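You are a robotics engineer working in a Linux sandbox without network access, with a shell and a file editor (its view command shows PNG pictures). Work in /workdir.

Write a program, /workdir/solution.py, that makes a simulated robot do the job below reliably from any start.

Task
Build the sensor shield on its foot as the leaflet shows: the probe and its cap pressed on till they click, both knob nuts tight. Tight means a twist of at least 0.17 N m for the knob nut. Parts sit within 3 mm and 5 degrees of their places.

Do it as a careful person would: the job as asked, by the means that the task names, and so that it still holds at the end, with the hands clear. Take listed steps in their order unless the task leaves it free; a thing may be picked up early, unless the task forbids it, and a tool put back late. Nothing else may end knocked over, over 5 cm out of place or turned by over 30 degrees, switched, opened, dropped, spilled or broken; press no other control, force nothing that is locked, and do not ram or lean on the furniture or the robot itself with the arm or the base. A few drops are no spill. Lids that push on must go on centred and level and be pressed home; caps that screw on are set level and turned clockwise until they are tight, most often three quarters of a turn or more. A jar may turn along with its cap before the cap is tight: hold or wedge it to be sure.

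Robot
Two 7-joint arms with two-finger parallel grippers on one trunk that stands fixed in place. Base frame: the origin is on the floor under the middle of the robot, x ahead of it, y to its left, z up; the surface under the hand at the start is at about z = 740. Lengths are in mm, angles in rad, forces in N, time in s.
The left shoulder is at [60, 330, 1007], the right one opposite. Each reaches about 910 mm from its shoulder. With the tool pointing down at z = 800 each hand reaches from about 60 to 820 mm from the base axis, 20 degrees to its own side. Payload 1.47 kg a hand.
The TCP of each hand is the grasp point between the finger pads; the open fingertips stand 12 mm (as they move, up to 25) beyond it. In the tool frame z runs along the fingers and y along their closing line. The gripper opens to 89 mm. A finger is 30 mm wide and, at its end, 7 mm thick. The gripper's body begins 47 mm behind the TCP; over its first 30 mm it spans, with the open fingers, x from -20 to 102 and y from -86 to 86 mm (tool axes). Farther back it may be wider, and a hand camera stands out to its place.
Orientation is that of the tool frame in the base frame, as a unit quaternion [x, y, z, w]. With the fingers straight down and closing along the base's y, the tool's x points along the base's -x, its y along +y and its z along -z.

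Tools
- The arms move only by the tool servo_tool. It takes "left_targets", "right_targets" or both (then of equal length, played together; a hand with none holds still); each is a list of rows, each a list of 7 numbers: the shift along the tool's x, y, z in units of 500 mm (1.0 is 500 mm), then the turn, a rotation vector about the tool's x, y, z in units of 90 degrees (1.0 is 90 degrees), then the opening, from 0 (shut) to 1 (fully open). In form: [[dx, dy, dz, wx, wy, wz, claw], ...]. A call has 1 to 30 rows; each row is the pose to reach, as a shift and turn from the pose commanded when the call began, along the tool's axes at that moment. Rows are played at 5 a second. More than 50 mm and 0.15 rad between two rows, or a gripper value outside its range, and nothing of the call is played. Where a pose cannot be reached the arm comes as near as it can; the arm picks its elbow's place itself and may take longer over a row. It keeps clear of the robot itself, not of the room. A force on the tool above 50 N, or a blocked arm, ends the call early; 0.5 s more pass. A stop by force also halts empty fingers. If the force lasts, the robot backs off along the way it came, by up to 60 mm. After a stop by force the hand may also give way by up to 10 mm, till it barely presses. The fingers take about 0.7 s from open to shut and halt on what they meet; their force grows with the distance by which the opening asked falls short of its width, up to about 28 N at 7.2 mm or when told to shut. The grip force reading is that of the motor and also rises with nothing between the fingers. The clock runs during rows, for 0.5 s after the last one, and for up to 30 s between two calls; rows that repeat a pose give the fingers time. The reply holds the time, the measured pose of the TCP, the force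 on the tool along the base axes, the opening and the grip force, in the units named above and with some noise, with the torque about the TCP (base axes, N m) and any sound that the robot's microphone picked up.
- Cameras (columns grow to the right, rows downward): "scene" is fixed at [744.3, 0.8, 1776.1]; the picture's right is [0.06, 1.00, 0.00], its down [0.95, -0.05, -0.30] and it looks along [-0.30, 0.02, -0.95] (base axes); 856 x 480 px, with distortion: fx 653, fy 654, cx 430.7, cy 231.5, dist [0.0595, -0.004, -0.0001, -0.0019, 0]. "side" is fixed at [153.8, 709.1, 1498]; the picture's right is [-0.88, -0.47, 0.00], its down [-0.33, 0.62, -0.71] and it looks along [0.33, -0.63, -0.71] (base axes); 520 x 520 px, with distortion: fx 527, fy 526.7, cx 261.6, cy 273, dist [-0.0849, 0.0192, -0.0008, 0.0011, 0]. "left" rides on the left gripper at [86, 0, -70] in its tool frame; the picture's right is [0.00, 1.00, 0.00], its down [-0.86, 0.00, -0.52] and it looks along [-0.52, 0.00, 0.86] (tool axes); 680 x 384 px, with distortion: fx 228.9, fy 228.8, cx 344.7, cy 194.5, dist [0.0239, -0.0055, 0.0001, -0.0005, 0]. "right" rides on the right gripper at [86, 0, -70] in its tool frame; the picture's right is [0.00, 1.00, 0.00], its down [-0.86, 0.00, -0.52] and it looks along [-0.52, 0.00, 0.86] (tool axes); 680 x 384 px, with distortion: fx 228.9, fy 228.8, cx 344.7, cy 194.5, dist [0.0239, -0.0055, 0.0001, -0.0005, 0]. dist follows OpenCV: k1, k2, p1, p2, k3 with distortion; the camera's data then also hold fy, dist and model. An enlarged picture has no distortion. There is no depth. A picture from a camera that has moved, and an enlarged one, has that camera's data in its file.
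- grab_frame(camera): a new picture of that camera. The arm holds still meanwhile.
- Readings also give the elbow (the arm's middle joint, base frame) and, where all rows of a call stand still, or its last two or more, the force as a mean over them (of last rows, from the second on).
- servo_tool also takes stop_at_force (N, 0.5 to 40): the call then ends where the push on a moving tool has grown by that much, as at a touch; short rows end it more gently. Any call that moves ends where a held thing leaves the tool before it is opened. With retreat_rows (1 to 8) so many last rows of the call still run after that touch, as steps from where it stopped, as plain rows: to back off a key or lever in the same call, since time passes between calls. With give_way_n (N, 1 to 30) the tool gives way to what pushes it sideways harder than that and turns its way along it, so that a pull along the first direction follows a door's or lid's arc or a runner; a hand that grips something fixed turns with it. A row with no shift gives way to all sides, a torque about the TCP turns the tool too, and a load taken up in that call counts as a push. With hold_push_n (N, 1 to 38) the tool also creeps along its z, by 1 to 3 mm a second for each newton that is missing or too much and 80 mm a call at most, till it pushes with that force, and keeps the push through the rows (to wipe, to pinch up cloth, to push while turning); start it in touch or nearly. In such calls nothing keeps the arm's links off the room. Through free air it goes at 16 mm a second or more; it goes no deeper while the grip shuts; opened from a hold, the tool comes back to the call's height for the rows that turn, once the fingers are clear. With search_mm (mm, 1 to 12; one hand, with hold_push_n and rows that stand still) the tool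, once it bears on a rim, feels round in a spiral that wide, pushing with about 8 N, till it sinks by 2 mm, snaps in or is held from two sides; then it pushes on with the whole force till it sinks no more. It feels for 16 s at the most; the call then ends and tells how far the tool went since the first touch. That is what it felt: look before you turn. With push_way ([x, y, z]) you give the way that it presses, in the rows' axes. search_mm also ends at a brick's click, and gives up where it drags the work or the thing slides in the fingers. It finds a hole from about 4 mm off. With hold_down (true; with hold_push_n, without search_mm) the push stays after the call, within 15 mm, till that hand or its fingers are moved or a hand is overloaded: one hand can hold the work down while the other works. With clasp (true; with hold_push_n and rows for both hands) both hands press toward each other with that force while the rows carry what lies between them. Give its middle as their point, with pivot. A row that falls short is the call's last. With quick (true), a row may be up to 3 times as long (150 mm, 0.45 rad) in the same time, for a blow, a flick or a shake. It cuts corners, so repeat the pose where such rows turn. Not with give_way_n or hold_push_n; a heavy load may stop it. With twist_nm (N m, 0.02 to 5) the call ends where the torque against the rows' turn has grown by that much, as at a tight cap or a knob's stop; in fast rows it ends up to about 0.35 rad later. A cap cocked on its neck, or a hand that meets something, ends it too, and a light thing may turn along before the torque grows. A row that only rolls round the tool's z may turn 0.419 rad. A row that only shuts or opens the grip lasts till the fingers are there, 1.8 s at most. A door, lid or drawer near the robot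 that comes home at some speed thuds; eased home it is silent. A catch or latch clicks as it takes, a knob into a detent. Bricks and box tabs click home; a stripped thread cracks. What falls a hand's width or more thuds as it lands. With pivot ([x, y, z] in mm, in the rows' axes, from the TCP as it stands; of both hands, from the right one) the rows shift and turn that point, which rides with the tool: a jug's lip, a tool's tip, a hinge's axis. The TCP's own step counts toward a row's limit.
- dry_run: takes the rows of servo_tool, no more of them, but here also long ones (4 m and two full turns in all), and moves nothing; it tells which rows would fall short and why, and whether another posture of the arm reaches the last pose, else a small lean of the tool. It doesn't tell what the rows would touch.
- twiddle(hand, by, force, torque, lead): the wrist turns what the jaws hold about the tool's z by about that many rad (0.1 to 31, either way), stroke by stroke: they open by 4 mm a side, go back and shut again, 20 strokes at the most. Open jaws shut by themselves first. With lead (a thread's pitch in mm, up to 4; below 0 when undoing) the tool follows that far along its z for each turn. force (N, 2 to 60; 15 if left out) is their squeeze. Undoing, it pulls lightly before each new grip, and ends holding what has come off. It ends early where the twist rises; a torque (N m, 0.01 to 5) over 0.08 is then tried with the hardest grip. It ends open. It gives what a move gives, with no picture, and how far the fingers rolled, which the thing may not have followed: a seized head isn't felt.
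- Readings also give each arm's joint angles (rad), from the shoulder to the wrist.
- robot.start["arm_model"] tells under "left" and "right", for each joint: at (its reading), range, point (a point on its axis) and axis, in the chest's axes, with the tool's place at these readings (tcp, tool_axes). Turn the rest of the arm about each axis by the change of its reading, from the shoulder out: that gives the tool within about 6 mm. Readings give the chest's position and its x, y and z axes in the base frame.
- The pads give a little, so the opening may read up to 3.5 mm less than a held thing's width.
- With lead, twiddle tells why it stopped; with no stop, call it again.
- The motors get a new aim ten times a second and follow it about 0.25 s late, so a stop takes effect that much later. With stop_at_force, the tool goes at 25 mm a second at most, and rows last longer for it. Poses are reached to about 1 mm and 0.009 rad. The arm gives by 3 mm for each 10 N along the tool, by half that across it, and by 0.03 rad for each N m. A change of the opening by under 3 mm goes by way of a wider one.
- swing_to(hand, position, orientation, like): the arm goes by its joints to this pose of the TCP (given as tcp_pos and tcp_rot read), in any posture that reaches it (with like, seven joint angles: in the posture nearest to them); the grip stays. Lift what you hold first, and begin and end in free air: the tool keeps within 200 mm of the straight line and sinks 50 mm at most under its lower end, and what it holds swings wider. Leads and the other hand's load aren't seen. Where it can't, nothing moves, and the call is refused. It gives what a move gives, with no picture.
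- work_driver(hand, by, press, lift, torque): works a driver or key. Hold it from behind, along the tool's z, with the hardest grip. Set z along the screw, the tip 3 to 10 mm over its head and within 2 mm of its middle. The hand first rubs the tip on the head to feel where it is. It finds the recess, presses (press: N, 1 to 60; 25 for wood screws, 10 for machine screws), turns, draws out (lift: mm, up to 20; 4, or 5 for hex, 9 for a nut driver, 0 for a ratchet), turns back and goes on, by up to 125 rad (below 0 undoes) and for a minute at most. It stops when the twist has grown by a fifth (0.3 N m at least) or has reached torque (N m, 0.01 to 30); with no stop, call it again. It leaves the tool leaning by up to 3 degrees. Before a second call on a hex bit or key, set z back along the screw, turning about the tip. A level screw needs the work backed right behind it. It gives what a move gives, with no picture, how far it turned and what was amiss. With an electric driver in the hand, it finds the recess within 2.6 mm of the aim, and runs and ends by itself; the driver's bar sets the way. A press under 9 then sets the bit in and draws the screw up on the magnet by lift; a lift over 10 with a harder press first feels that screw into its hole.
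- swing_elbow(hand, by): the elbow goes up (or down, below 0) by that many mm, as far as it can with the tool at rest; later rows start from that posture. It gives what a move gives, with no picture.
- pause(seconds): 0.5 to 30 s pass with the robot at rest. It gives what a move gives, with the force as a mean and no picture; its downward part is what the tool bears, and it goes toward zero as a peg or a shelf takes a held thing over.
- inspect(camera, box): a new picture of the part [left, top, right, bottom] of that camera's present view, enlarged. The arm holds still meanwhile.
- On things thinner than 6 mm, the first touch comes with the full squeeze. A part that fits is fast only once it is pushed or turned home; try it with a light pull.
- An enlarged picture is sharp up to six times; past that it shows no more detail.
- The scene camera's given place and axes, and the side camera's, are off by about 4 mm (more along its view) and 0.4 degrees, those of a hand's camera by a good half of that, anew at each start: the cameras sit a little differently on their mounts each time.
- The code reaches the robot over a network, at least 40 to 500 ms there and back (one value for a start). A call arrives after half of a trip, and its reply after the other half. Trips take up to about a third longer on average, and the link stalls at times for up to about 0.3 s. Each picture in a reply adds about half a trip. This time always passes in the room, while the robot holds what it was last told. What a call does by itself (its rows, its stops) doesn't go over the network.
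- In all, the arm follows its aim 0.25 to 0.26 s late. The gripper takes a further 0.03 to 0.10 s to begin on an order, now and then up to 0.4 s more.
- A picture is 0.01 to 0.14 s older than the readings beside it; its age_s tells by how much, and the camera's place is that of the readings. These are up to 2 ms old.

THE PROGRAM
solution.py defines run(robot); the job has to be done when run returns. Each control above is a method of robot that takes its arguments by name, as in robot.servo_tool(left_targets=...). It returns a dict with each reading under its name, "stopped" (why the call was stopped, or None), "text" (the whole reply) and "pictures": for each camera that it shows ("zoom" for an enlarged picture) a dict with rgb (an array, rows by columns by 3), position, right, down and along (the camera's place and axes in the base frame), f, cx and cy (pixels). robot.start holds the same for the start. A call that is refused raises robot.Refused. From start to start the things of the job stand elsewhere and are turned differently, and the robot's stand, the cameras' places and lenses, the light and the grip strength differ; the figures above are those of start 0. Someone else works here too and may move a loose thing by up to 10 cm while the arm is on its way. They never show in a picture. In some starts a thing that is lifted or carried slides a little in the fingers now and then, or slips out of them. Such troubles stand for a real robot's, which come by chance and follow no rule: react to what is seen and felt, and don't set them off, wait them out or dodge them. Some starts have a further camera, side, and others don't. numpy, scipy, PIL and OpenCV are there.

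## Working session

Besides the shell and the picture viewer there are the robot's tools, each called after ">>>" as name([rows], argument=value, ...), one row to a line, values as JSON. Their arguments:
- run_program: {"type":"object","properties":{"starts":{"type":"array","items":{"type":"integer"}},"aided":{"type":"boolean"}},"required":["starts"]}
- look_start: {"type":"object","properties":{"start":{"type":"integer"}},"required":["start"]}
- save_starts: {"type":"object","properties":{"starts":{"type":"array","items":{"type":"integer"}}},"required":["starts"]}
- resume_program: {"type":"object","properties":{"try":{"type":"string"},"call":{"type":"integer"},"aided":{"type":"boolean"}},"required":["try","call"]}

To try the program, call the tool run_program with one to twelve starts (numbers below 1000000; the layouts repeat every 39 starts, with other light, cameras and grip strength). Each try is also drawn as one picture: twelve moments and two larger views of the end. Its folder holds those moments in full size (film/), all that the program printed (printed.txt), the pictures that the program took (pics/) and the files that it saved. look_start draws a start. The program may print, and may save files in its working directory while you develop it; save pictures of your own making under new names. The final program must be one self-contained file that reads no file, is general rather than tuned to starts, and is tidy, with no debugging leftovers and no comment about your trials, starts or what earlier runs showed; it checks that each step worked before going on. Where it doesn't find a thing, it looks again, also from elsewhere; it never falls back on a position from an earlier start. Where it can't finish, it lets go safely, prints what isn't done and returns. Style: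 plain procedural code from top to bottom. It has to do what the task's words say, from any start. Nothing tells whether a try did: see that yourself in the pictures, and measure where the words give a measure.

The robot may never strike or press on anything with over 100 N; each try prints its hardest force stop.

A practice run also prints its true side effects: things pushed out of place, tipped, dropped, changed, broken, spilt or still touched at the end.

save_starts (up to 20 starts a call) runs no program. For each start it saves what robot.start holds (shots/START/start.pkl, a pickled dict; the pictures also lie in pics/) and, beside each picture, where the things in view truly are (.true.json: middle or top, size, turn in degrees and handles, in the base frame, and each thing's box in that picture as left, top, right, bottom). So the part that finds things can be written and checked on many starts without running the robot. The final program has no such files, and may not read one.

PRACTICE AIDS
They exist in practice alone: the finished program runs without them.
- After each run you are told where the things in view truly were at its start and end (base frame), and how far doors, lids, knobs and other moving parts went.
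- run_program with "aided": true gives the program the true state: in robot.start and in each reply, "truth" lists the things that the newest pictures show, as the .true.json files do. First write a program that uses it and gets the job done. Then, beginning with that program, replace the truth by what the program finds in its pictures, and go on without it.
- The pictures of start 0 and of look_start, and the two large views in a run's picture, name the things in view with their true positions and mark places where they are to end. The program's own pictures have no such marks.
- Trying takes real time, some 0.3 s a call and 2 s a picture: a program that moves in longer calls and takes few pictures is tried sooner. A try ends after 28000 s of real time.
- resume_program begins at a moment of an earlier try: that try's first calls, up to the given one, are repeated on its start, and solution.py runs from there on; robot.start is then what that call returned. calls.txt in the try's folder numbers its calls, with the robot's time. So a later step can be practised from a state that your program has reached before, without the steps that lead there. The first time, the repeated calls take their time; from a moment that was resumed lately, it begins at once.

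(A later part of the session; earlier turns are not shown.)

```bash
cd /workdir; cat dev/p1_base.py dev/p3_map.py
```

```text
import functools
import itertools

import cv2
import numpy as np
from scipy import ndimage
from scipy.optimize import least_squares
from scipy.spatial.transform import Rotation

HANDS = ("left", "right")
UP = np.array([0.0, 0.0, 1.0])
TOOL_DOWN = np.diag([-1.0, 1.0, -1.0])
CAMERA_PLACE = np.array([86.0, 0.0, -70.0])
CAMERA_AXES = np.array([[0.0, -0.8558, -0.5173], [1.0, 0.0, 0.0], [0.0, -0.5173, 0.8558]])
FULL_OPENING = 89.0
TABLE_Z = 740.0
MAT_Z = 751.0

world = {}


class Trouble(Exception):
    """A step did not go as it should."""


# ---------------------------------------------------------------- geometry

def unit(v):
    return v / np.linalg.norm(v, axis=-1, keepdims=True)


def heading(degrees):
    return np.array([np.cos(np.radians(degrees)), np.sin(np.radians(degrees)), 0.0])


def bearing(v):
    return float(np.degrees(np.arctan2(v[1], v[0])))


def turn(rotation_vector):
    return Rotation.from_rotvec(rotation_vector).as_matrix()


def turn_between(a, b):
    """Rotation vector, in the base frame, that takes the axes a to the axes b."""
    return Rotation.from_matrix(b @ a.T).as_rotvec()


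def attitude(yaw, tilt=0.0):
    """Tool axes: fingers down, camera facing along yaw; a positive tilt raises the camera's side."""
    return Rotation.from_euler("ZY", [yaw, tilt], degrees=True).as_matrix() @ TOOL_DOWN


# ---------------------------------------------------------------- kinematics

def forward(hand, joints):
    """Tool place, tool axes and Jacobian at the given joint angles."""
    model = world["arm_model"][hand]
    axes, shift = np.eye(3), np.array(world["chest position"])
    points, spins = [], []
    steps = turn(np.array(model["axis"]) * (joints - model["at"])[:, None])
    for point, axis, step in zip(np.array(model["point"]), model["axis"], steps):
        points.append(axes @ point + shift)
        spins.append(axes @ axis)
        shift = shift + axes @ (point - step @ point)
        axes = axes @ step
    place = axes @ model["tcp"] + shift
    jacobian = np.vstack([np.cross(spins, place - np.array(points)).T, 300 * np.array(spins).T])
    return place, axes @ np.array(model["tool_axes"]).T, jacobian


def shoulder(hand):
    return np.array(world["arm_model"][hand]["point"][0]) + world["chest position"]


def joint_angles(hand):
    return np.array(world[hand + "_joint angles"])


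def reach_from(hand, joints, place, axes, margin=0.04, relax=0):
    """Joint angles for a tool pose, found from nearby ones; None if it is out of reach or a joint nears its limit."""
    low, high = np.array(world["arm_model"][hand]["range"]).T
    for step in range(50):
        now, now_axes, jacobian = forward(hand, joints)
        miss = np.r_[place - now, 300 * turn_between(now_axes, axes)]
        if np.linalg.norm(miss) < 0.3 and step >= relax:
            return joints if min((joints - low).min(), (high - joints).min(), joints[3] - 0.36) > margin else None
        inverse = jacobian.T @ np.linalg.inv(jacobian @ jacobian.T + 100 * np.eye(6))
        pull = -0.3 * joints * [0, 0, 1, 0, 0.3, 0, 0] * (step < relax)
        change = inverse @ (miss - jacobian @ pull) + pull
        joints = joints + change / max(1.0, np.abs(change).max() / 0.3)
    return None


def posture(hand, place, axes):
    """Joint angles for a tool pose with the elbow and the wrist up, well clear of the joints' limits, or None."""
    side = 1.0 if hand == "right" else -1.0
    flange = place - 247 * axes[:, 2] - shoulder(hand)
    if np.linalg.norm(flange) > 722:
        return None
    azimuth = bearing(flange)
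    roll = (bearing(np.cross(axes[:, 1], UP)) - azimuth) % 360
    lean = np.arctan2(axes[:, 2] @ heading(azimuth), -axes[2, 2])
    for twist in (0.0,) if axes[2, 2] < -0.9 else (0.0, 1.3, -1.3):
        guess = np.array([side * np.radians(azimuth), 0.2, 0.0, 1.8, twist, max(1.3 - lean, 0.8), side * np.radians(180 - roll)])
        joints = reach_from(hand, guess, place, axes, 0.14, 10)
        if joints is not None and joints[5] > 0.25 and abs(joints[2]) < 1.0:
            return joints
    return None


def within_reach(hand, place, axes):
    """Whether the arm can go straight to a nearby pose from its present posture."""
    return reach_from(hand, joint_angles(hand), place, axes) is not None


# ---------------------------------------------------------------- motion

def call(control, **arguments):
    """Run one control of the robot; keep its readings, and count the catches that are heard to take or to let go."""
    try:
        reply = getattr(world["robot"], control)(**arguments)
    except world["robot"].Refused as refusal:
        raise Trouble(f"{control} was refused: {refusal}") from refusal
    world.update((name, value) for name, value in reply.items() if name.startswith(HANDS + ("chest",)))
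    heard = str(reply.get("heard"))
    world["clicks"] += heard.count("snap") - heard.count("pop")
    return reply


def reading(hand):
    return np.array(world[hand + "_tcp_pos"]), Rotation.from_quat(world[hand + "_tcp_rot"]).as_matrix()


def tool(hand):
    """The tool's pose: the reading, corrected by what the last picture told of the hand's camera."""
    place, axes = reading(hand)
    return place + world[hand]["offset"], axes


def opening(hand):
    return world[hand + "_width"]


def fingertip(width):
    """How far the fingertips stand beyond the TCP."""
    return float(np.interp(width, [0, 14, 31, 50, 67, 89], [24.4, 25.1, 25.1, 23.0, 19.8, 12.5]))


def slide(hand, place=None, axes=None, width=None, step=45.0, rest=0, **options):
    """Move the tool in a straight line, with the fingers at a width in mm."""
    arm = world[hand]
    if width is not None:
        arm["claw"] = float(np.clip(width / FULL_OPENING, 0, 1))
    start, start_axes = arm["aim"]
    goal = start if place is None else place - arm["offset"]
    goal_axes = start_axes if axes is None else axes
    shift, twist = start_axes.T @ (goal - start), start_axes.T @ turn_between(start_axes, goal_axes)
    count = int(np.clip(np.ceil(max(np.linalg.norm(shift) / step, np.linalg.norm(twist) / 0.14)), 1, 30 - rest))
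    shares = np.minimum(np.arange(1, count + rest + 1) / count, 1.0)
    rows = [np.r_[shift * share / 500, twist * share / (np.pi / 2), arm["claw"]].tolist() for share in shares]
    reply = call("servo_tool", **{hand + "_targets": rows}, **options)
    arm["aim"] = reading(hand) if reply["stopped"] or "hold_push_n" in options else (goal, goal_axes)
    return reply


def nudge(hand, shift, spin=np.zeros(3), **options):
    """Move the tool by a shift and a turn from where it was last sent."""
    place, axes = world[hand]["aim"]
    return slide(hand, place + world[hand]["offset"] + shift, turn(spin) @ axes, **options)


def settle(hand, place, axes, within):
    """Take up what the arm falls short of a pose."""
    for _ in range(8):
        now, now_axes = tool(hand)
        spin = turn_between(now_axes, axes)
        miss = place - now + np.cross(spin, 25 * axes[:, 2])
        if np.linalg.norm(miss * [1, 1, 0.4]) < within and np.linalg.norm(spin) < 0.012:
            return
        if nudge(hand, 0.6 * (place - now), 0.5 * spin, stop_at_force=6)["stopped"]:
            return
    if np.linalg.norm(tool(hand)[0] - place) > 3:
        raise Trouble(f"the {hand} hand falls short of {place.round()}")


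def swing(hand, place, axes, joints):
    """Go by the joints, through free air, to a pose in a given posture; tells whether nothing stopped the arm."""
    arm = world[hand]
    goal = place - arm["offset"]
    reply = call("swing_to", hand=hand, position=goal.tolist(),
                 orientation=Rotation.from_matrix(axes).as_quat().tolist(), like=joints.tolist())
    arm["aim"] = reading(hand) if reply["stopped"] else (goal, axes)
    return not reply["stopped"]


def begin(robot):
    world.clear()
    world.update(robot.start, robot=robot, failed=[], unseen=[], clicks=0, surveys=0)
    for hand in HANDS:
        world[hand] = {"aim": reading(hand), "offset": np.zeros(3), "claw": 1.0, "mount": np.zeros(6),
                       "bias": np.zeros(3), "held": None, "goal": None, "parked": False}


# ---------------------------------------------------------------- cameras

def project(view, points):
    """Pixels of base-frame points in a view."""
    local = (points - view["position"]) @ view["axes"]
    plane = local[..., :2] / np.maximum(local[..., 2:], 1.0)
    if "dist" in view:
        square = np.minimum((plane ** 2).sum(-1, keepdims=True), 3.5)
        plane = plane * (1 + view["dist"][0] * square + view["dist"][1] * square ** 2)
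    return plane * view["f"] + [view["cx"], view["cy"]]


def sight(view, pixels):
    """Directions of the rays through pixels of an enlarged view."""
    plane = (np.asarray(pixels) - [view["cx"], view["cy"]]) / view["f"]
    return unit(np.concatenate([plane, np.ones_like(plane[..., :1])], -1) @ view["axes"].T)


def at_height(view, pixels, z):
    rays = sight(view, pixels)
    return view["position"] + rays * (z - view["position"][2]) / rays[..., 2:]


def mounted(hand, picture, mount=None, bias=None):
    """A picture as a view, with the camera's pose corrected for its mount and for the arm's bias."""
    mount, bias = (world[hand]["mount"], world[hand]["bias"]) if mount is None else (mount, bias)
    axes = np.column_stack([picture["right"], picture["down"], picture["along"]])
    tool_axes = axes @ CAMERA_AXES.T
    return dict(picture, position=picture["position"] + axes @ mount[:3] - bias, axes=axes @ turn(mount[3:] / 1000),
                tool=(picture["position"] - tool_axes @ CAMERA_PLACE - bias, tool_axes), picture=picture, hand=hand)


def enlarge(hand, box):
    """An enlarged view from a hand's camera; the camera's place also tells the tool's pose."""
    picture = call("inspect", camera=hand, box=[float(edge) for edge in box])["pictures"]["zoom"]
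    view = mounted(hand, dict(picture, opening=opening(hand)))
    world[hand]["offset"] = view["tool"][0] - reading(hand)[0]
    return view


def view_from(hand, place, axes):
    """What a hand's camera would cover with the tool in a pose."""
    return dict(world["pictures"][hand], position=place + axes @ CAMERA_PLACE, axes=axes @ CAMERA_AXES,
                tool=(place, axes), picture={"opening": opening(hand)})


def look_at(hand, points, margin):
    """An enlarged view that holds the given points with a margin in mm round them."""
    view = view_from(hand, *tool(hand))
    points = np.atleast_2d(points)
    pixels = project(view, (points[:, None] + margin * np.vstack([np.eye(3), -np.eye(3)])).reshape(-1, 3))
    size = np.array(view["rgb"].shape[1::-1], float)
    half = size * np.clip((np.ptp(pixels, axis=0) / size).max(), 1 / 6, 1.0) / 2
    centre = np.clip((pixels.min(0) + pixels.max(0)) / 2, half, size - half)
    return enlarge(hand, np.r_[centre - half, centre + half])


# ---------------------------------------------------------------- the table as a height map

def disc(size):
    return cv2.getStructuringElement(cv2.MORPH_ELLIPSE, (size, size))


def seen_as(views, mask_of, z):
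    """The cells that show in some view as a given mask, taken at one height."""
    points = plane(z)
    return np.any([sample(mask_of(view).astype(np.float32), project(view, points)) > 0.5 for view in views], axis=0)


def part_pixels(view):
    masks = [silhouette(view, part, 2.0) for part in find_parts(view) if part["rating"] > 0.21]
    return np.any(masks + [np.zeros(view["rgb"].shape[:2], bool)], axis=0)


def open_ground(view):
    return sum(materials(view)[name] for name in ("wood", "beige", "mat")) + part_pixels(view) > 0


def peg_pixels(view):
    return (materials(view)["mat"] + materials(view)["grey"] + part_pixels(view)) == 0


def map_ground(views):
    """Heights of all that is no part: table, mat, the mat's pegs, and whatever stands round the mat."""
    mat, (low, high) = world["mat"].astype(np.uint8), world["mat limits"]
    ground = np.where(mat, MAT_Z, TABLE_Z).astype(np.float32)
    pegs = seen_as(views, peg_pixels, MAT_Z + 5) & ~seen_as(views, lambda view: materials(view)["mat"], MAT_Z + 5)
    ground[ndimage.binary_opening(pegs & (cv2.erode(mat, disc(17)) > 0), np.ones((2, 2)))] = MAT_Z + 10
    x, y, _ = plane(0).transpose(2, 0, 1)
    beside = (y < low[1] - 16) | (y > high[1] + 16)
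    taken = np.where(beside, ~seen_as(views, open_ground, TABLE_Z + 80), ~seen_as(views, open_ground, TABLE_Z))
    taken = ndimage.binary_fill_holes(cv2.morphologyEx((taken & (x > low[0])).astype(np.uint8), cv2.MORPH_CLOSE, disc(15)))
    taken = (cv2.morphologyEx(taken.astype(np.uint8), cv2.MORPH_OPEN, disc(41)) > 0) & (cv2.dilate(mat, disc(33)) == 0)
    ground[taken] = TABLE_Z + np.where(beside, 88, np.minimum(60 + 3.5 * np.cumsum(taken, axis=0), 260))[taken]
    ground[np.hypot(x, y) < 110] = 1100
    world["ground"] = ground


def paint(heights, part):
    """Raise a height map to the top of a part."""
    reach = int(radius(part["kind"]) + length(part["kind"]) / 2) + 2
    x, y = cells(middle(part))
    window = heights[max(x - reach, 0):x + reach, max(y - reach, 0):y + reach]
    corner = np.array([max(x - reach, 0), max(y - reach, 0)]) + MAP_CORNER
    if upright(part) and on_end(part):
        across = np.linalg.norm(np.indices(window.shape).transpose(1, 2, 0) + corner - part["base"][:2], axis=-1)
        heights, radii = np.array(SHAPES[part["kind"]][0], float)[::-1].T
        top = part["base"][2] + np.interp(across, np.maximum.accumulate(radii) + 1e-3 * np.arange(len(radii)), heights, right=-999)
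    else:
        points = rim_points(part)
        hull = cv2.convexHull((points[:, :2] - corner)[:, ::-1].round().astype(np.int32))
        top = cv2.fillConvexPoly(np.zeros(window.shape), hull, points[:, 2].max())
    np.maximum(window, top, out=window, casting="unsafe")


def rods(foot):
    return [standing("rod", foot["base"] + side * ROD_SPAN * foot["axes"][:, 0] + ROD_TOP * UP) for side in (1, -1)]


def height_map(*without):
    """The heights of everything but some parts, with a narrow and with a wide margin round each thing."""
    heights = world["ground"].copy()
    for part in world["parts"] + world["built"] + world["rods"]:
        if not any(part is other for other in without):
            paint(heights, part)
    return [cv2.dilate(heights, disc(size)) for size in (5, 13)]


# ---------------------------------------------------------------- the hand among the things

RISE = 20.0


def box_points(x, y, z, spacing):
    """Points on the faces of a box."""
    ticks = [np.linspace(low, high, int((high - low) / spacing) + 2) for low, high in (x, y, z)]
    points = np.stack(np.meshgrid(*ticks), -1).reshape(-1, 3)
    return points[((points == points.min(0)) | (points == points.max(0))).any(1)]


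@functools.cache
def hand_points(width):
    """Points on the gripper, its camera and the wrist, in the tool's axes."""
    gap, tip = width / 2, fingertip(width)
    finger = [box_points((-15, 15), (gap, gap + 7), (tip - 40, tip), 3.5),
              box_points((-10, 10), (gap + 7, gap + 14), (tip - 48, tip - 7), 5)]
    finger += [box_points((-13, 13), (gap + out, gap + out + 8), (tip - 40 - 0.55 * out, tip - 35 - 0.55 * out), 6)
               for out in range(14, 48, 8)]
    finger = np.vstack(finger)
    body = [box_points((-21, 23), (-54, 54), (-80, -45), 6), box_points((-38, 38), (-54, 54), (-150, -80), 9),
            box_points((-55, -30), (-19, 19), (-118, -75), 7), box_points((68, 106), (-24, 24), (-95, -55), 7),
            box_points((38, 68), (-8, 8), (-125, -85), 7), box_points((-60, 60), (-60, 60), (-300, -150), 25)]
    return np.vstack([finger, finger * [1, -1, 1]] + body)


def riding_points(hand):
    """Points on a hand and on what it holds."""
    held = world[hand]["held"]
    return np.vstack([hand_points(round(opening(hand)))] + ([rim_points(held)] if held else []))


def headroom(heights, points, place, axes):
    """How far points that ride with the tool could go down from a pose before they touch something."""
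    points = place + points @ axes.T
    return float((points[:, 2] - heights[cells(points)]).min())


def raised(place, height):
    return np.array([place[0], place[1], max(place[2], height)])


def ascent(hand, joints):
    """The arm's postures as the tool rises in steps from where some joint angles have it, as far as it reaches."""
    (place, axes, _), postures = forward(hand, joints), []
    while joints is not None and place[2] + RISE * len(postures) < 1180:
        postures.append(joints)
        joints = reach_from(hand, joints, place + RISE * len(postures) * UP, axes)
    return postures


def route(hand, goal, may_rise):
    """A clear way to a posture: how far the tool first rises, the postures that it swings through, and how far it then sinks."""
    heights, points = height_map()[1], riding_points(hand)
    wide = np.maximum(cv2.dilate(heights, np.ones((25, 25), np.uint8)), MAT_Z + 20)
    ends = [ascent(hand, joint_angles(hand))[:None if may_rise else 1], ascent(hand, goal)]
    lows = np.array([forward(hand, end[0])[0][2] for end in ends])
    shares = np.linspace(0, 1, 25)
    best, least = None, np.inf
    for arch, height in itertools.product((0.0, 0.25, 0.5), np.arange(lows.min(), 1180, RISE)):
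        first, last = np.clip(np.round((height - lows) / RISE), 0, [len(end) - 1 for end in ends]).astype(int)
        way = np.linspace(ends[0][first], ends[1][last], len(shares))
        way[:, 1] -= arch * np.sin(np.pi * shares)
        poses = [forward(hand, joints)[:2] for joints in way]
        lack = sum(max(0.0, 22 - headroom(wide, points, *pose)) for pose in poses)
        if lack < least - 8 - 40 * arch and all(headroom(heights, points, *pose) > 2 for pose in poses[1:]):
            best, least = (first * RISE, way, last * RISE), lack
        if least <= 8:
            break
    if best is None:
        raise Trouble(f"the {hand} hand finds no clear way")
    return best


def cross_over(hand, way, place, axes):
    """Swing through some postures to a pose, in stages that keep close to them; tells whether nothing stopped the arm."""
    last = len(way) - 1
    stride = int(last / np.ceil(abs(np.diff(way, axis=0)).sum(0)[:6].max() / 0.9 + 1e-3))
    stride = min(stride, 6) if abs(way[last // 2] - (way[0] + way[last]) / 2).max() > 0.1 else stride
    here = 0
    while here < last:
        there = last if here + 1.5 * stride > last else here + stride
        try:
            if not swing(hand, *((place, axes) if there == last else forward(hand, way[there])[:2]), way[there]):
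                return False
            here = there
        except Trouble:
            if stride < 3:
                raise
            stride //= 2
    return True


def travel(hand, place, axes):
    """Bring the tool to a pose over everything on the table: up as far as needed, across, and down."""
    goal = posture(hand, place, axes)
    if goal is None:
        raise Trouble(f"the {hand} hand does not reach {place.round()}")
    world[hand]["parked"] = False
    for may_rise in (True, True, False):
        rise, way, fall = route(hand, goal, may_rise)
        if not rise:
            break
        if nudge(hand, rise * UP)["stopped"]:
            raise Trouble(f"the {hand} hand was stopped on its way up")
    if (not cross_over(hand, way, place + fall * UP, axes) or fall and slide(hand, place, axes)["stopped"]
            or np.linalg.norm(tool(hand)[0] - place) > 8):
        raise Trouble(f"the {hand} hand did not get to {place.round()}")


def park(hand):
    """Take a hand out to its own side, clear of the other."""
    if not world[hand]["parked"]:
        side = 1 if hand == "left" else -1
        travel(hand, shoulder(hand) + 350 * heading(side * 45) + 20 * UP, attitude(side * 135))
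        world[hand]["parked"] = True


def make_way_for(hand):
    park(HANDS[1 - HANDS.index(hand)])


# ---------------------------------------------------------------- looking round

def overview(hand, point):
    """A wide view of the table round a point, from well above it."""
    make_way_for(hand)
    away = (point - shoulder(hand)) * [1, 1, 0]
    place = raised(point - unit(away) * (np.linalg.norm(away) - np.clip(np.linalg.norm(away), 290, 640)), 1000)
    yaw = max(0, bearing(away) + 20) if hand == "left" else min(0, bearing(away) - 20)
    if opening(hand) < 80 and not world[hand]["held"]:
        slide(hand, width=FULL_OPENING)
    travel(hand, place, attitude(yaw))
    return enlarge(hand, [133, 0, 547, 234])


def survey(look=lambda hand, point: [overview(hand, point)]):
    """Views that cover the mat and the table round it, from other places each time."""
    low, high = world["mat limits"]
    shift = 50 * min(world["surveys"], 1) * heading(137 * world["surveys"])
    world["surveys"] += 1
    points = [np.array([high[0] + x, (low[1] + high[1]) / 2 + y, MAT_Z]) + shift
              for x, y in ((-250, -330), (-60, -330), (-60, 0), (-250, 0), (-250, 330), (-60, 330))]
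    return [view for point in points for view in look("right" if point[1] < 0 else "left", point)]


def overview_and_details(hand, point):
    """A wide view, and enlarged ones of the small things in it that are hard to make out."""
    view = overview(hand, point)
    doubtful = [part for part in loose_parts(view, 0.1) if part["kind"] not in LARGE and part["rating"] < 0.35]
    return [view] + [look_at(hand, middle(part), 45) for part in doubtful[:5]]


def loose_parts(view, least=0.17):
    """The parts in a view that lie on the mat or the table."""
    tower = np.any([silhouette(view, part) for part in world["built"]], axis=0).astype(np.float32)
    return [part for part in find_parts(view) if part["kind"] != "foot" and part["rating"] > least
            and world["ground"][cells(middle(part))] < MAT_Z + 20 and sample(tower, project(view, middle(part)[None]))[0] < 0.5
            and np.linalg.norm((middle(part) - world["built"][0]["base"])[:2]) > radius("foot") + radius(part["kind"]) - 4]


def take_stock(views):
    """List the loose parts anew from some views."""
    parts = [part for view in views for part in loose_parts(view)]
    world["parts"] = distinct(sorted(parts, key=lambda part: -part["rating"] / part["grain"] ** 0.3))


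def find_foot(views):
    """The foot, turned to where its rods show."""
    feet = [(part, view) for view in views for part in find_parts(view) if part["kind"] == "foot" and part["rating"] > 0.25]
    if not feet:
        raise Trouble("the foot is not in sight")
    yaw = max(range(0, 180, 5), key=lambda yaw: sum(fit(view, dict(rod, kind="stem"), level_moves(2.5), 2)["score"]
                                                    for foot, view in feet for rod in rods(standing("foot", foot["base"], yaw))))
    return standing("foot", max(feet, key=lambda found: found[0]["rating"])[0]["base"], yaw)


def foot_views(hand, foot):
    """Views of the socket and the rods from all round."""
    make_way_for(hand)
    centre, views = foot["base"] + 80 * UP, []
    for index, angle in enumerate(range(30, 360, 60)):
        for tilt in ((0, -20, 35), (35, 0, -20), (-20, 0, 35))[index % 3]:
            axes = attitude(bearing(centre - shoulder(hand)) + angle, tilt)
            ray = axes @ unit(np.array([-0.35, 0, 1]))
            place = centre - axes @ CAMERA_PLACE - ray * (110 - axes[2] @ -CAMERA_PLACE) / -ray[2]
            if posture(hand, place, axes) is not None and headroom(height_map()[1], hand_points(89), place, axes) > 20:
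                travel(hand, place, axes)
                views.append(look_at(hand, [rod["base"] for rod in rods(foot)] + [foot["base"] + 20 * UP], 18))
                break
    return views


def calibrate(hand, views, foot):
    """Find how a hand's camera sits on its mount, and the foot's pose as that hand has it."""
    def landmarks(values):
        posed = standing("foot", foot["base"] + values[6:9], bearing(foot["axes"][:, 0]) + values[9])
        return [dict(posed, kind="socket", base=posed["base"] + 23 * UP)] + rods(posed)

    def misses(values):
        marks = landmarks(values)
        errors = []
        for picture, index, pixel in matches:
            view, point = mounted(hand, picture, values[:6], np.zeros(3)), marks[index]["base"]
            errors += list((project(view, point) - pixel) * pixel_size(view, point) / 0.15)
        return np.r_[errors, values / [3, 3, 3, 6, 6, 6, 10, 10, 3, 10]]

    values = np.zeros(10)
    for reach in (11.0, 6.0, 3.0, 1.0):
        matches = []
        for view in (mounted(hand, view["picture"], values[:6], np.zeros(3)) for view in views):
            for index, mark in enumerate(landmarks(values)):
                mark = scan(view, mark, reach)
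                if mark["score"] > 0.15:
                    matches.append((view["picture"], index, project(view, mark["base"])))
        values = least_squares(misses, values, loss="soft_l1" if reach > 5 else "cauchy", f_scale=2.0).x
    if (abs(misses(values)[:-10].reshape(-1, 2)).max(1) < 4).sum() < 8:
        raise Trouble(f"the {hand} camera cannot make out the rods")
    world[hand]["mount"] = values[:6]
    return standing("foot", foot["base"] + values[6:9], bearing(foot["axes"][:, 0]) + values[9])


def get_bearings():
    """Map the table, calibrate both cameras on the foot, and list the parts."""
    world.update(parts=[], built=[], rods=[], ground=np.full(MAP_SIZE, 900, np.float32))
    map_mat([mounted(hand, world["pictures"][hand]) for hand in HANDS])
    views = survey()
    map_mat(views)
    foot = find_foot(views)
    map_ground(views)
    world.update(built=[foot], rods=rods(foot))
    feet = {hand: calibrate(hand, foot_views(hand, foot), foot) for hand in HANDS}
    yaw = np.mean([bearing(posed["axes"][:, 0] @ foot["axes"]) for posed in feet.values()]) + bearing(foot["axes"][:, 0])
    foot = standing("foot", [*feet["left"]["base"][:2], MAT_Z], yaw)
    for hand in HANDS:
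        world[hand]["bias"] = feet[hand]["base"] - foot["base"]
    world.update(built=[foot], rods=rods(foot))
    views = [mounted(view["hand"], view["picture"]) for view in views]
    map_mat(views)
    map_ground(views)
    take_stock(views)
```

```bash
cd /workdir; cat dev/p2_see.py
```

```text
# ---------------------------------------------------------------- shapes

ROD_SPAN = 37.0
ROD_TOP = 118.0
HOLES = [(ROD_SPAN, 3.45), (-ROD_SPAN, 3.45)]

# Each part is round: (height, radius) corners of its profile, then further rims as (height, offset, radius).
SHAPES = {
    "spacer": ([(0, 7), (16, 7)], [(0, 0, 3.5), (16, 0, 3.5)]),
    "nut": ([(0, 7.7), (3.8, 7.7), (3.8, 11.35), (18, 11.35)], [(0, 0, 3.8), (18, 0, 3.1)]),
    "probe": ([(0, 8), (25.4, 8), (25.4, 6), (30.8, 6), (31.5, 2), (47, 2)], []),
    "cap": ([(0, 9.45), (25, 9.45), (28, 9.3)], [(0, 0, 6)]),
    "ring": ([(0, 58.3), (14.4, 47.2), (14.4, 25.1), (24, 25.1)], [(24, 0, 22.4)] + [(14.4, *hole) for hole in HOLES]),
    "roof": ([(0, 58.3), (14.4, 47.2), (14.4, 8), (25.5, 8)], [(14.4, *hole) for hole in HOLES]),
    "foot": ([(0, 60), (16, 60), (16, 11), (23, 11)], [(23, 0, 8.5)]),
    "socket": ([(-7, 11), (0, 11)], [(0, 0, 8.5)]),
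    "rod": ([(-20, 3), (-2, 3), (0, 2)], []),
    "stem": ([(-100, 3), (-2, 3), (0, 2)], []),
    "hole": ([(0, 3.45)], []),
}
LARGE = ("ring", "roof", "foot")


def length(kind):
    return max(height for height, _ in SHAPES[kind][0])


def radius(kind):
    return max(across for _, across in SHAPES[kind][0])


def standing(kind, base, yaw=0.0):
    """A part by its base's middle and its axes: along its holes, across them, and from its base to its top."""
    return {"kind": kind, "base": np.array(base, float), "axes": turn(np.radians(yaw) * UP)}


def tipped(kind, spot, yaw, lean):
    """A part that rests over a spot, with its axis tipped from the vertical towards yaw; at 90 degrees it lies."""
    part = {"kind": kind, "base": np.zeros(3), "axes": Rotation.from_euler("ZY", [yaw, lean], degrees=True).as_matrix()}
    return dict(part, base=spot - bulk(part) * [1, 1, 0] - bottom(part) * UP)


def middle(part):
    return part["base"] + part["axes"][:, 2] * length(part["kind"]) / 2


def bulk(part):
    """The middle of a part's body, which for the probe leaves out its thin tip."""
    return part["base"] + part["axes"][:, 2] * min(13.0, length(part["kind"]) / 2)


def upright(part):
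    return part["axes"][2, 2] > 0.7


def on_end(part):
    return abs(part["axes"][2, 2]) > 0.97


def bottom(part):
    rise, slope = part["axes"][2, 2], np.linalg.norm(part["axes"][:2, 2])
    return part["base"][2] + min(height * rise - across * slope for height, across in SHAPES[part["kind"]][0])


def rim_points(part):
    """Points round the corners of a part's profile."""
    circle = np.array([heading(angle) for angle in range(0, 360, 10)])
    points = np.vstack([circle * across + height * UP for height, across in SHAPES[part["kind"]][0]])
    return part["base"] + points @ part["axes"].T


def moved(part, move):
    """The part shifted, and turned about its middle."""
    spin = turn(move[3:])
    return dict(part, base=middle(part) + move[:3] + spin @ (part["base"] - middle(part)), axes=spin @ part["axes"])


def outline(part, eye):
    """Points on the edges of a part that show from a place, and the edges' directions there."""
    corners, rims = SHAPES[part["kind"]]
    eye = (eye - part["base"]) @ part["axes"]
    points, along = [], []
    for height, offset, across in [(height, 0, across) for height, across in corners if height > -20] + rims:
        angles = np.linspace(0, 2 * np.pi, int(np.clip(4 * across, 16, 56)), endpoint=False)
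        points.append(np.column_stack([offset + across * np.cos(angles), across * np.sin(angles), height + 0 * angles]))
        along.append(np.column_stack([-np.sin(angles), np.cos(angles), 0 * angles]))
    for (low, across), (high, across_high) in zip(corners, corners[1:]):
        if across == across_high and np.hypot(*eye[:2]) > 1.2 * across:
            heights = np.arange(low + 0.5, high, 1.5)
            for side in (1, -1):
                angle = np.arctan2(eye[1], eye[0]) + side * np.arccos(across / np.hypot(*eye[:2]))
                points.append([[across * np.cos(angle), across * np.sin(angle), height] for height in heights])
                along.append(np.tile(UP, (len(heights), 1)))
    points, along = np.vstack(points), np.vstack(along)
    way = points + unit(eye - points) * np.array([0.7, 1.5, 3, 6, 10, 16, 25])[:, None, None]
    heights, radii = np.transpose(corners)
    solid = np.interp(way[..., 2], heights + np.linspace(-0.12, 0.12, len(corners)), radii, left=0, right=0)
    shown = (np.hypot(way[..., 0], way[..., 1]) > solid - 0.1).all(0)
    return part["base"] + points[shown] @ part["axes"].T, along[shown] @ part["axes"].T


# ---------------------------------------------------------------- matching shapes to pictures

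def sample(image, pixels):
    """Values of an image at pixels given in rows and columns of any number; zero outside it."""
    flat = np.clip(pixels.reshape(-1, 2), -9, 9999).astype(np.float32)
    padded = np.vstack([flat, np.zeros((-len(flat) % 1024, 2), np.float32)]).reshape(-1, 1024, 2)
    values = cv2.remap(image, padded, None, cv2.INTER_LINEAR)
    return values.reshape((-1,) + image.shape[2:])[:len(flat)].reshape(pixels.shape[:-1] + image.shape[2:])


def in_sight(view, points):
    pixels = project(view, points)
    return ((pixels > 1) & (pixels < np.array(view["rgb"].shape[1::-1]) - 2)).all(-1)


def past_fingers(view, points):
    """Which points the fingers do not hide or touch."""
    place, axes = view["tool"]
    eye, rays = (view["position"] - place) @ axes, (points - view["position"]) @ axes + 1e-9
    gap, tip = view["picture"]["opening"] / 2 - 0.4, fingertip(view["picture"]["opening"])
    clear = np.ones(len(points), bool)
    for side in (1, -1):
        for box in (((-16, gap, tip - 45), (16, gap + 14, tip + 0.5)), ((-14, gap, -90), (14, gap + 50, tip - 42))):
            crossings = (np.array(box) * [1, side, 1] - eye)[:, None] / rays
            clear &= crossings.min(0).max(1) > np.minimum(crossings.max(0).min(1), 1.0)
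    return clear


def past_mat(view, points):
    """Which points the mat's raised edge does not hide."""
    rays = view["position"] - points
    return (points[:, 2] > MAT_Z - 1) | ~world["mat"][cells(points + rays * (MAT_Z - points[:, 2:]) / rays[:, 2:])]


def pixel_size(view, point):
    return float((point - view["position"]) @ view["axes"][:, 2] / view["f"])


def edge_field(view, level):
    """The direction of the picture's edges (as a doubled angle), whatever their contrast, blurred by level."""
    fields = view["picture"].setdefault("edges", {})
    if 0 not in fields:
        tone = cv2.GaussianBlur(np.log(view["rgb"].astype(np.float32) + 12), (0, 0), 1.0)
        tone = tone @ np.array([[0.33, 1.5, 0], [0.34, -1.5, -1.5], [0.33, 0, 1.5]], np.float32)
        across, down = cv2.Sobel(tone, -1, 1, 0) / 8, cv2.Sobel(tone, -1, 0, 1) / 8
        peak = cv2.dilate((across ** 2 + down ** 2).sum(-1), np.ones((5, 5), np.uint8)) + 0.015 ** 2
        fields[0] = np.dstack([(across ** 2 - down ** 2).sum(-1), 2 * (across * down).sum(-1)]) / peak[..., None]
    if level not in fields:
        fields[level] = cv2.GaussianBlur(fields[0], (0, 0), 2 ** (level / 2) * 0.6)
    return fields[level]


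def evidence(view, part, moves, level=0):
    """For points of a part's outline: how well the picture's edges run along it after each of some small
    moves (from -1 to 1), the share of the outline that each point stands for, and its pixel."""
    points, along = outline(part, view["position"])
    shown = in_sight(view, points) & past_fingers(view, points) & past_mat(view, points)
    if shown.mean() < 0.4:
        return np.zeros((len(moves), 1)), np.ones(1), np.zeros((1, 2))
    points, along = points[shown], along[shown]
    pixels = project(view, points)
    steps = project(view, points + 0.1 * along) - pixels + 1e-9
    (x, y), shares = unit(steps).T, np.linalg.norm(steps, axis=1)
    places = (points - middle(part)) @ turn(moves[:, 3:]).transpose(0, 2, 1) + middle(part) + moves[:, None, :3]
    field = sample(edge_field(view, level), project(view, places))
    return field[..., 0] * (y * y - x * x) - field[..., 1] * 2 * x * y, shares / shares.sum(), pixels


def fit(view, part, freedoms, rounds=9, pull=0.0):
    """Move a part, by up to each of the given moves either way, to where its edges agree best with a view."""
    freedoms = np.array(freedoms, float)
    count = {1: 15, 2: 5, 3: 4}.get(len(freedoms), 2)
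    grid = np.stack(np.meshgrid(*[np.arange(-count, count + 1) / count] * len(freedoms)), -1).reshape(-1, len(freedoms))
    sweep = np.linalg.norm(freedoms[:, :3], axis=1) + np.linalg.norm(freedoms[:, 3:], axis=1) * radius(part["kind"])
    spacing = sweep.max() / count / max(pixel_size(view, middle(part)), 0.02)
    total = np.zeros(len(freedoms))
    for _ in range(rounds):
        level = int(np.clip(np.round(2 * np.log2(spacing)), 0, 8))
        values, shares, _ = evidence(view, part, grid @ freedoms, level)
        scores = values @ shares
        best = np.argmax(scores - (pull * abs(scores.max()) + 1e-6) * ((total + grid) ** 2).sum(1))
        part, total = moved(part, grid[best] @ freedoms), total + grid[best]
        if spacing < 0.4:
            break
        grid, spacing = grid * 0.4, spacing * 0.4
    return dict(part, score=float(scores[best]))


def scan(view, part, reach, pull=0.0):
    """A part moved level to where its edges agree best with a view, searched finely enough for a rod's tip."""
    steps = np.mgrid[-reach:reach + 0.1:0.25, -reach:reach + 0.1:0.25].reshape(2, -1).T
    moves = np.column_stack([steps, np.zeros((len(steps), 4))])
    values, shares, _ = evidence(view, part, moves, 1)
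    best = np.argmax(values @ shares - pull * np.minimum(np.linalg.norm(steps, axis=1), 2))
    return fit(view, moved(part, moves[best]), level_moves(0.3))


def level_moves(reach, twist=0.0):
    """The freedoms of a part that rests on a level surface."""
    return [[reach, 0, 0, 0, 0, 0], [0, reach, 0, 0, 0, 0]] + [[0, 0, 0, 0, 0, np.radians(twist)]] * (twist > 0)


# ---------------------------------------------------------------- colours

def green(rgb):
    rgb = rgb + 4.0
    return (rgb[..., 1] > 1.1 * rgb[..., 0]) & (rgb[..., 1] > 1.04 * rgb[..., 2])


def materials(view):
    """Masks of the materials in a view, told apart by their colour against the mat's in the same camera."""
    if "materials" not in view["picture"]:
        tone = np.log((cv2.GaussianBlur(view["rgb"].astype(np.float32), (0, 0), 1.2) + 4) / world[view["hand"]]["mat colour"])
        red, blue = tone[..., 0] - tone[..., 1] - 0.30, tone[..., 2] - tone[..., 1] - 0.18
        warm, pink, light = 0.66 * red - 0.75 * blue, 0.75 * red + 0.66 * blue, tone.mean(-1)
        mat = (pink < -0.22) & (warm < 0.12)
        grey = ~mat & (warm < 0.15)
        brown = warm > 0.48
        table = (abs(warm - 0.35) < 0.1) & (pink > -0.09)
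        beige = ~(mat | grey | brown) & (pink < (np.median(pink[table]) if table.mean() > 0.1 else -0.02) - 0.035)
        masks = {"mat": mat, "wood": ~(mat | grey | brown | beige), "beige": beige, "brown": brown,
                 "grey": grey | (light < -0.9) & ~mat, "dark": light < -0.45, "white": grey & (light > 0.2),
                 "glare": view["rgb"].max(-1) > 248}
        view["picture"]["materials"] = {name: mask.astype(np.float32) for name, mask in masks.items()}
    return view["picture"]["materials"]


def silhouette(view, part, grown=0.0):
    """A mask of the pixels that a part covers."""
    mask = np.zeros(view["rgb"].shape[:2], np.uint8)
    corners = SHAPES[part["kind"]][0]
    circle = np.array([heading(angle) for angle in range(0, 360, 12)])
    for ends in zip(corners, corners[1:]):
        points = np.vstack([circle * (across + grown) + UP * (height + side * grown)
                            for (height, across), side in zip(ends, (-1, 1))])
        pixels = np.clip(project(view, part["base"] + points @ part["axes"].T), -3000, 3000)
        cv2.fillConvexPoly(mask, cv2.convexHull(pixels.round().astype(np.int32)), 1)
    return mask > 0


# ---------------------------------------------------------------- finding parts

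MAP_CORNER = np.array([0.0, -800.0])
MAP_SIZE = (1100, 1600)
COLOURS = {"spacer": "grey", "nut": "grey", "probe": "beige", "cap": "brown", "ring": "white", "roof": "white", "foot": "grey"}


def cells(points):
    """Indices into the maps of the table, which have a cell for each mm."""
    index = np.clip(np.rint(points[..., :2] - MAP_CORNER), 0, np.array(MAP_SIZE) - 1).astype(int)
    return index[..., 0], index[..., 1]


def plane(z, step=1):
    x, y = np.mgrid[0:MAP_SIZE[0]:step, 0:MAP_SIZE[1]:step].astype(np.float32)
    return np.dstack([x + MAP_CORNER[0], y + MAP_CORNER[1], np.full_like(x, z)])


def surface(point):
    return MAT_Z if world["mat"][cells(point)] else TABLE_Z


def blobs(view, material, inner, outer, least):
    """Places where a material fills a band of radii but not a wider band, seen from above."""
    points = plane(MAT_Z + 5, 2)
    pixels = project(view, points)
    shown = in_sight(view, points).astype(np.float32)
    mask = cv2.morphologyEx(sample(materials(view)[material], pixels), cv2.MORPH_CLOSE, np.ones((5, 5), np.uint8)) * shown
    distance = 2 * np.hypot(*np.mgrid[-(outer[1] // 2):outer[1] // 2 + 1, -(outer[1] // 2):outer[1] // 2 + 1])
    shares = []
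    for low, high in (inner, outer):
        band = ((distance >= low) & (distance <= high)).astype(np.float32)
        seen = cv2.filter2D(shown, -1, band / band.sum())
        shares.append(cv2.filter2D(mask, -1, band / band.sum()) / np.maximum(seen, 0.6))
    response = cv2.GaussianBlur(shares[0] - shares[1], (0, 0), 1.2)
    peaks = (response > least) & (response >= cv2.dilate(response, np.ones((inner[1] + 1,) * 2, np.uint8)))
    return pixels[peaks]


def resting(view, pixel, height):
    """The point on a pixel's ray that is a given height over the mat or the table."""
    point = at_height(view, pixel, MAT_Z + height)
    return at_height(view, pixel, surface(point) + height)


def fluting(view, nut):
    """How well the picture's edges on a nut's side run along its axis, as its flutes do: from -1 to 1."""
    normals = np.array([heading(angle) for angle in range(0, 360, 5)]) @ nut["axes"].T
    facing = normals[normals @ unit(view["position"] - middle(nut)) > 0.35]
    if len(facing) == 0:
        return 0.0
    points = np.vstack([nut["base"] + radius("nut") * facing + height * nut["axes"][:, 2] for height in (7, 10, 13, 16)])
    x, y = unit(project(view, points + 0.1 * nut["axes"][:, 2]) - project(view, points)).T
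    field = sample(edge_field(view, 2), project(view, points))
    return float(np.mean(field[:, 0] * (y * y - x * x) - field[:, 1] * 2 * x * y))


def rated(view, part):
    """The part with a rating of how its edges show all round, and of its colour against that round it."""
    masks, inside = materials(view), silhouette(view, part, -0.7)
    around = silhouette(view, part, 3.5) & ~silhouette(view, part, 1.2)
    values, shares, pixels = evidence(view, part, np.zeros((1, 6)), 1)
    if not inside.any() or not around.any() or len(shares) < 10:
        return dict(part, rating=0.0)
    sector = np.digitize(np.arctan2(*(pixels - shares @ pixels).T), np.linspace(-np.pi, np.pi, 7)[1:-1])
    sectors = np.sort(np.bincount(sector, values[0] * shares, 6) / (np.bincount(sector, shares, 6) + 1e-3))
    colour = masks[COLOURS[part["kind"]]]
    rating = (values[0] @ shares + sectors[:2].mean()) / 2 * (1 - 0.6 * colour[around].mean())
    rating *= min(1.0, np.maximum(colour, 0.6 * masks["glare"])[inside].mean() + 0.25)
    if part["kind"] == "nut":
        rating *= min(1.0, masks["dark"][inside].mean() + 0.4) * np.clip(1 + 2 * fluting(view, part), 0.5, 1.1)
    if part["kind"] == "probe":
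        rating *= max(0.6, 1 - 2 * masks["mat"][inside].mean())
    if part["kind"] in LARGE:
        core = silhouette(view, dict(part, kind="socket", base=part["base"] + 15 * UP))
        hollow = (masks["mat"] + masks["wood"])[core].sum() > 0.3 * core.sum()
        rating *= 1.0 if hollow == (part["kind"] == "ring") else 0.5
    if abs(bottom(part) - surface(bulk(part))) > 3:
        rating *= 0.6
    whole = in_sight(view, outline(part, view["position"])[0]).mean()
    return dict(part, rating=float(rating * whole ** 0.5), grain=pixel_size(view, middle(part)) / whole ** 4)


def seated(view, part, pixel, level):
    """A part moved so that it rests on a level and shows at a pixel."""
    return moved(part, np.r_[at_height(view, pixel, level + bulk(part)[2] - bottom(part)) - bulk(part), 0, 0, 0])


def tipped_guesses(view, pixel, kind, level, leans):
    """Rough readings of a blob as a part that lies or leans, the likeliest first."""
    guesses = [fit(view, seated(view, tipped(kind, np.zeros(3), yaw, lean), pixel, level), level_moves(5), 1)
               for lean in leans for yaw in range(0, 180 if kind == "spacer" and lean == 90 else 360, 20)]
    return sorted(guesses, key=lambda guess: -guess["score"] - (fluting(view, guess) if kind == "nut" else 0))


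def propped(view, guess, level):
    """A reading of a part that leans on something; having more freedom, it counts for less."""
    part = fit(view, guess, level_moves(2, 14) + [np.r_[0, 0, 0, 0.25 * guess["axes"][:, 1]]])
    part = rated(view, seated(view, part, project(view, bulk(part)), level))
    return dict(part, rating=0.8 * part["rating"])


def small_part(view, pixel, kind):
    """The best reading of a blob as a small part of one kind, on the mat or the table: on end, lying, or else leaning."""
    levels = {surface(at_height(view, pixel, MAT_Z + 5) + 10 * heading(angle)) for angle in range(0, 360, 90)}
    readings = []
    for level in levels:
        base = at_height(view, pixel, level + length(kind) * 0.45) - UP * length(kind) * 0.45
        readings += [rated(view, fit(view, tipped(kind, base, 0, lean), level_moves(7)))
                     for lean in ((0, 180) if kind in ("nut", "cap") else (0,))]
        readings += [rated(view, fit(view, guess, level_moves(2, 14)))
                     for guess in tipped_guesses(view, pixel, kind, level, (90,))[:2 if kind == "spacer" else 4]]
    if pixel_size(view, at_height(view, pixel, MAT_Z)) < 0.5 and 0.06 < max(reading["rating"] for reading in readings) < 0.3:
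        for level in levels:
            guesses = tipped_guesses(view, pixel, kind, level, (25, 46, 68, 115, 150)[:3 if kind == "spacer" else 5])
            readings += [propped(view, guess, level) for guess in guesses[:4]]
    return max(readings, key=lambda reading: reading["rating"])


def hole_line(view, part):
    """A ring or the roof turned about its axis to where its holes show."""
    angles = np.radians(np.arange(0, 360))
    circle = np.column_stack([np.cos(angles), np.sin(angles), 0 * angles]) * ROD_SPAN + 13 * UP
    pixels = project(view, part["base"] + circle @ part["axes"].T)
    light = sample(view["rgb"].astype(np.float32), pixels).mean(-1)
    dip = np.maximum(ndimage.grey_closing(light, 25, mode="wrap") - light, 0)
    best = np.argmax(ndimage.gaussian_filter1d(dip[:180] + dip[180:], 3, mode="wrap"))
    return moved(part, np.r_[0, 0, 0, part["axes"][:, 2] * angles[best]])


def turned_to_holes(view, part):
    """A held ring or the roof turned about its axis, by a little, to where the rims of its holes show."""
    angles = np.radians(np.arange(-24, 24.1, 0.2))
    shifts = ROD_SPAN * np.column_stack([np.cos(angles) - 1, np.sin(angles), 0 * angles]) @ part["axes"].T
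    scores = -0.03 * np.minimum(abs(angles) / 0.03, 1.0)
    for side in (1, -1):
        hole = dict(part, kind="hole", base=part["base"] + part["axes"] @ [side * ROD_SPAN, 0, 14.4])
        values, shares, _ = evidence(view, hole, np.hstack([side * shifts, 0 * shifts]), 3)
        scores = scores + values @ shares
    return moved(part, np.r_[0, 0, 0, part["axes"][:, 2] * angles[np.argmax(scores)]])


def refitted(view, part):
    """A part that rests on the table, moved by a little to where a view shows it, and rated."""
    return rated(view, fit(view, part, level_moves(2, 0 if on_end(part) and part["kind"] not in LARGE else 4)))


def large_part(view, pixel, kind):
    """The best reading of a blob as a ring, the roof or the foot."""
    part = fit(view, standing(kind, resting(view, pixel, 8) - UP * 8), level_moves(10))
    if kind != "foot":
        part = fit(view, hole_line(view, part), level_moves(1.5, 3))
    return rated(view, part)


def find_parts(view):
    """All the parts that show in a view."""
    if "parts" not in view:
        found = [large_part(view, pixel, kind) for pixel in blobs(view, "grey", (30, 52), (64, 72), 0.45) for kind in LARGE]
        for material in ("grey", "beige", "brown"):
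            for pixel in blobs(view, material, (0, 6), (17, 21), 0.42):
                found += [small_part(view, pixel, kind) for kind in COLOURS if COLOURS[kind] == material and kind not in LARGE]
        view["parts"] = distinct(sorted((part for part in found if part["rating"] > 0.1), key=lambda part: -part["rating"]))
    return view["parts"]


def overlap(part, other):
    apart = np.linalg.norm((bulk(part) - bulk(other))[:2])
    return apart < 0.8 * (radius(part["kind"]) + radius(other["kind"]))


def distinct(parts):
    """Of parts that take up the same place, the first."""
    kept = []
    for part in parts:
        if not any(overlap(part, other) for other in kept):
            kept.append(part)
    return kept


def map_mat(views):
    """Find the mat: its colour in each camera, and its outline."""
    points, mat = plane(MAT_Z), np.zeros(MAP_SIZE, bool)
    for view in views:
        mat |= green(sample(view["rgb"], project(view, points)))
    labels = ndimage.label(ndimage.binary_opening(mat, np.ones((9, 9))))[0]
    if labels.max() == 0:
        raise Trouble("the mat is not in sight")
    mat = labels == np.bincount(labels[labels > 0]).argmax()
    for hand in {view["hand"] for view in views}:
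        colours = [sample(view["rgb"], project(view, points[mat][::50])) for view in views if view["hand"] == hand]
        colours = np.vstack(colours)
        world[hand]["mat colour"] = np.median(colours[green(colours)], axis=0).astype(np.float32) + 4
    centre, size, angle = cv2.minAreaRect(np.argwhere(mat.T).astype(np.float32))
    corners = cv2.boxPoints((centre, (size[0] + 6, size[1] + 6), angle))
    world["mat"] = cv2.fillConvexPoly(np.zeros(MAP_SIZE, np.uint8), corners.round().astype(np.int32), 1) > 0
    world["mat limits"] = corners.min(0)[::-1] + MAP_CORNER, corners.max(0)[::-1] + MAP_CORNER
```

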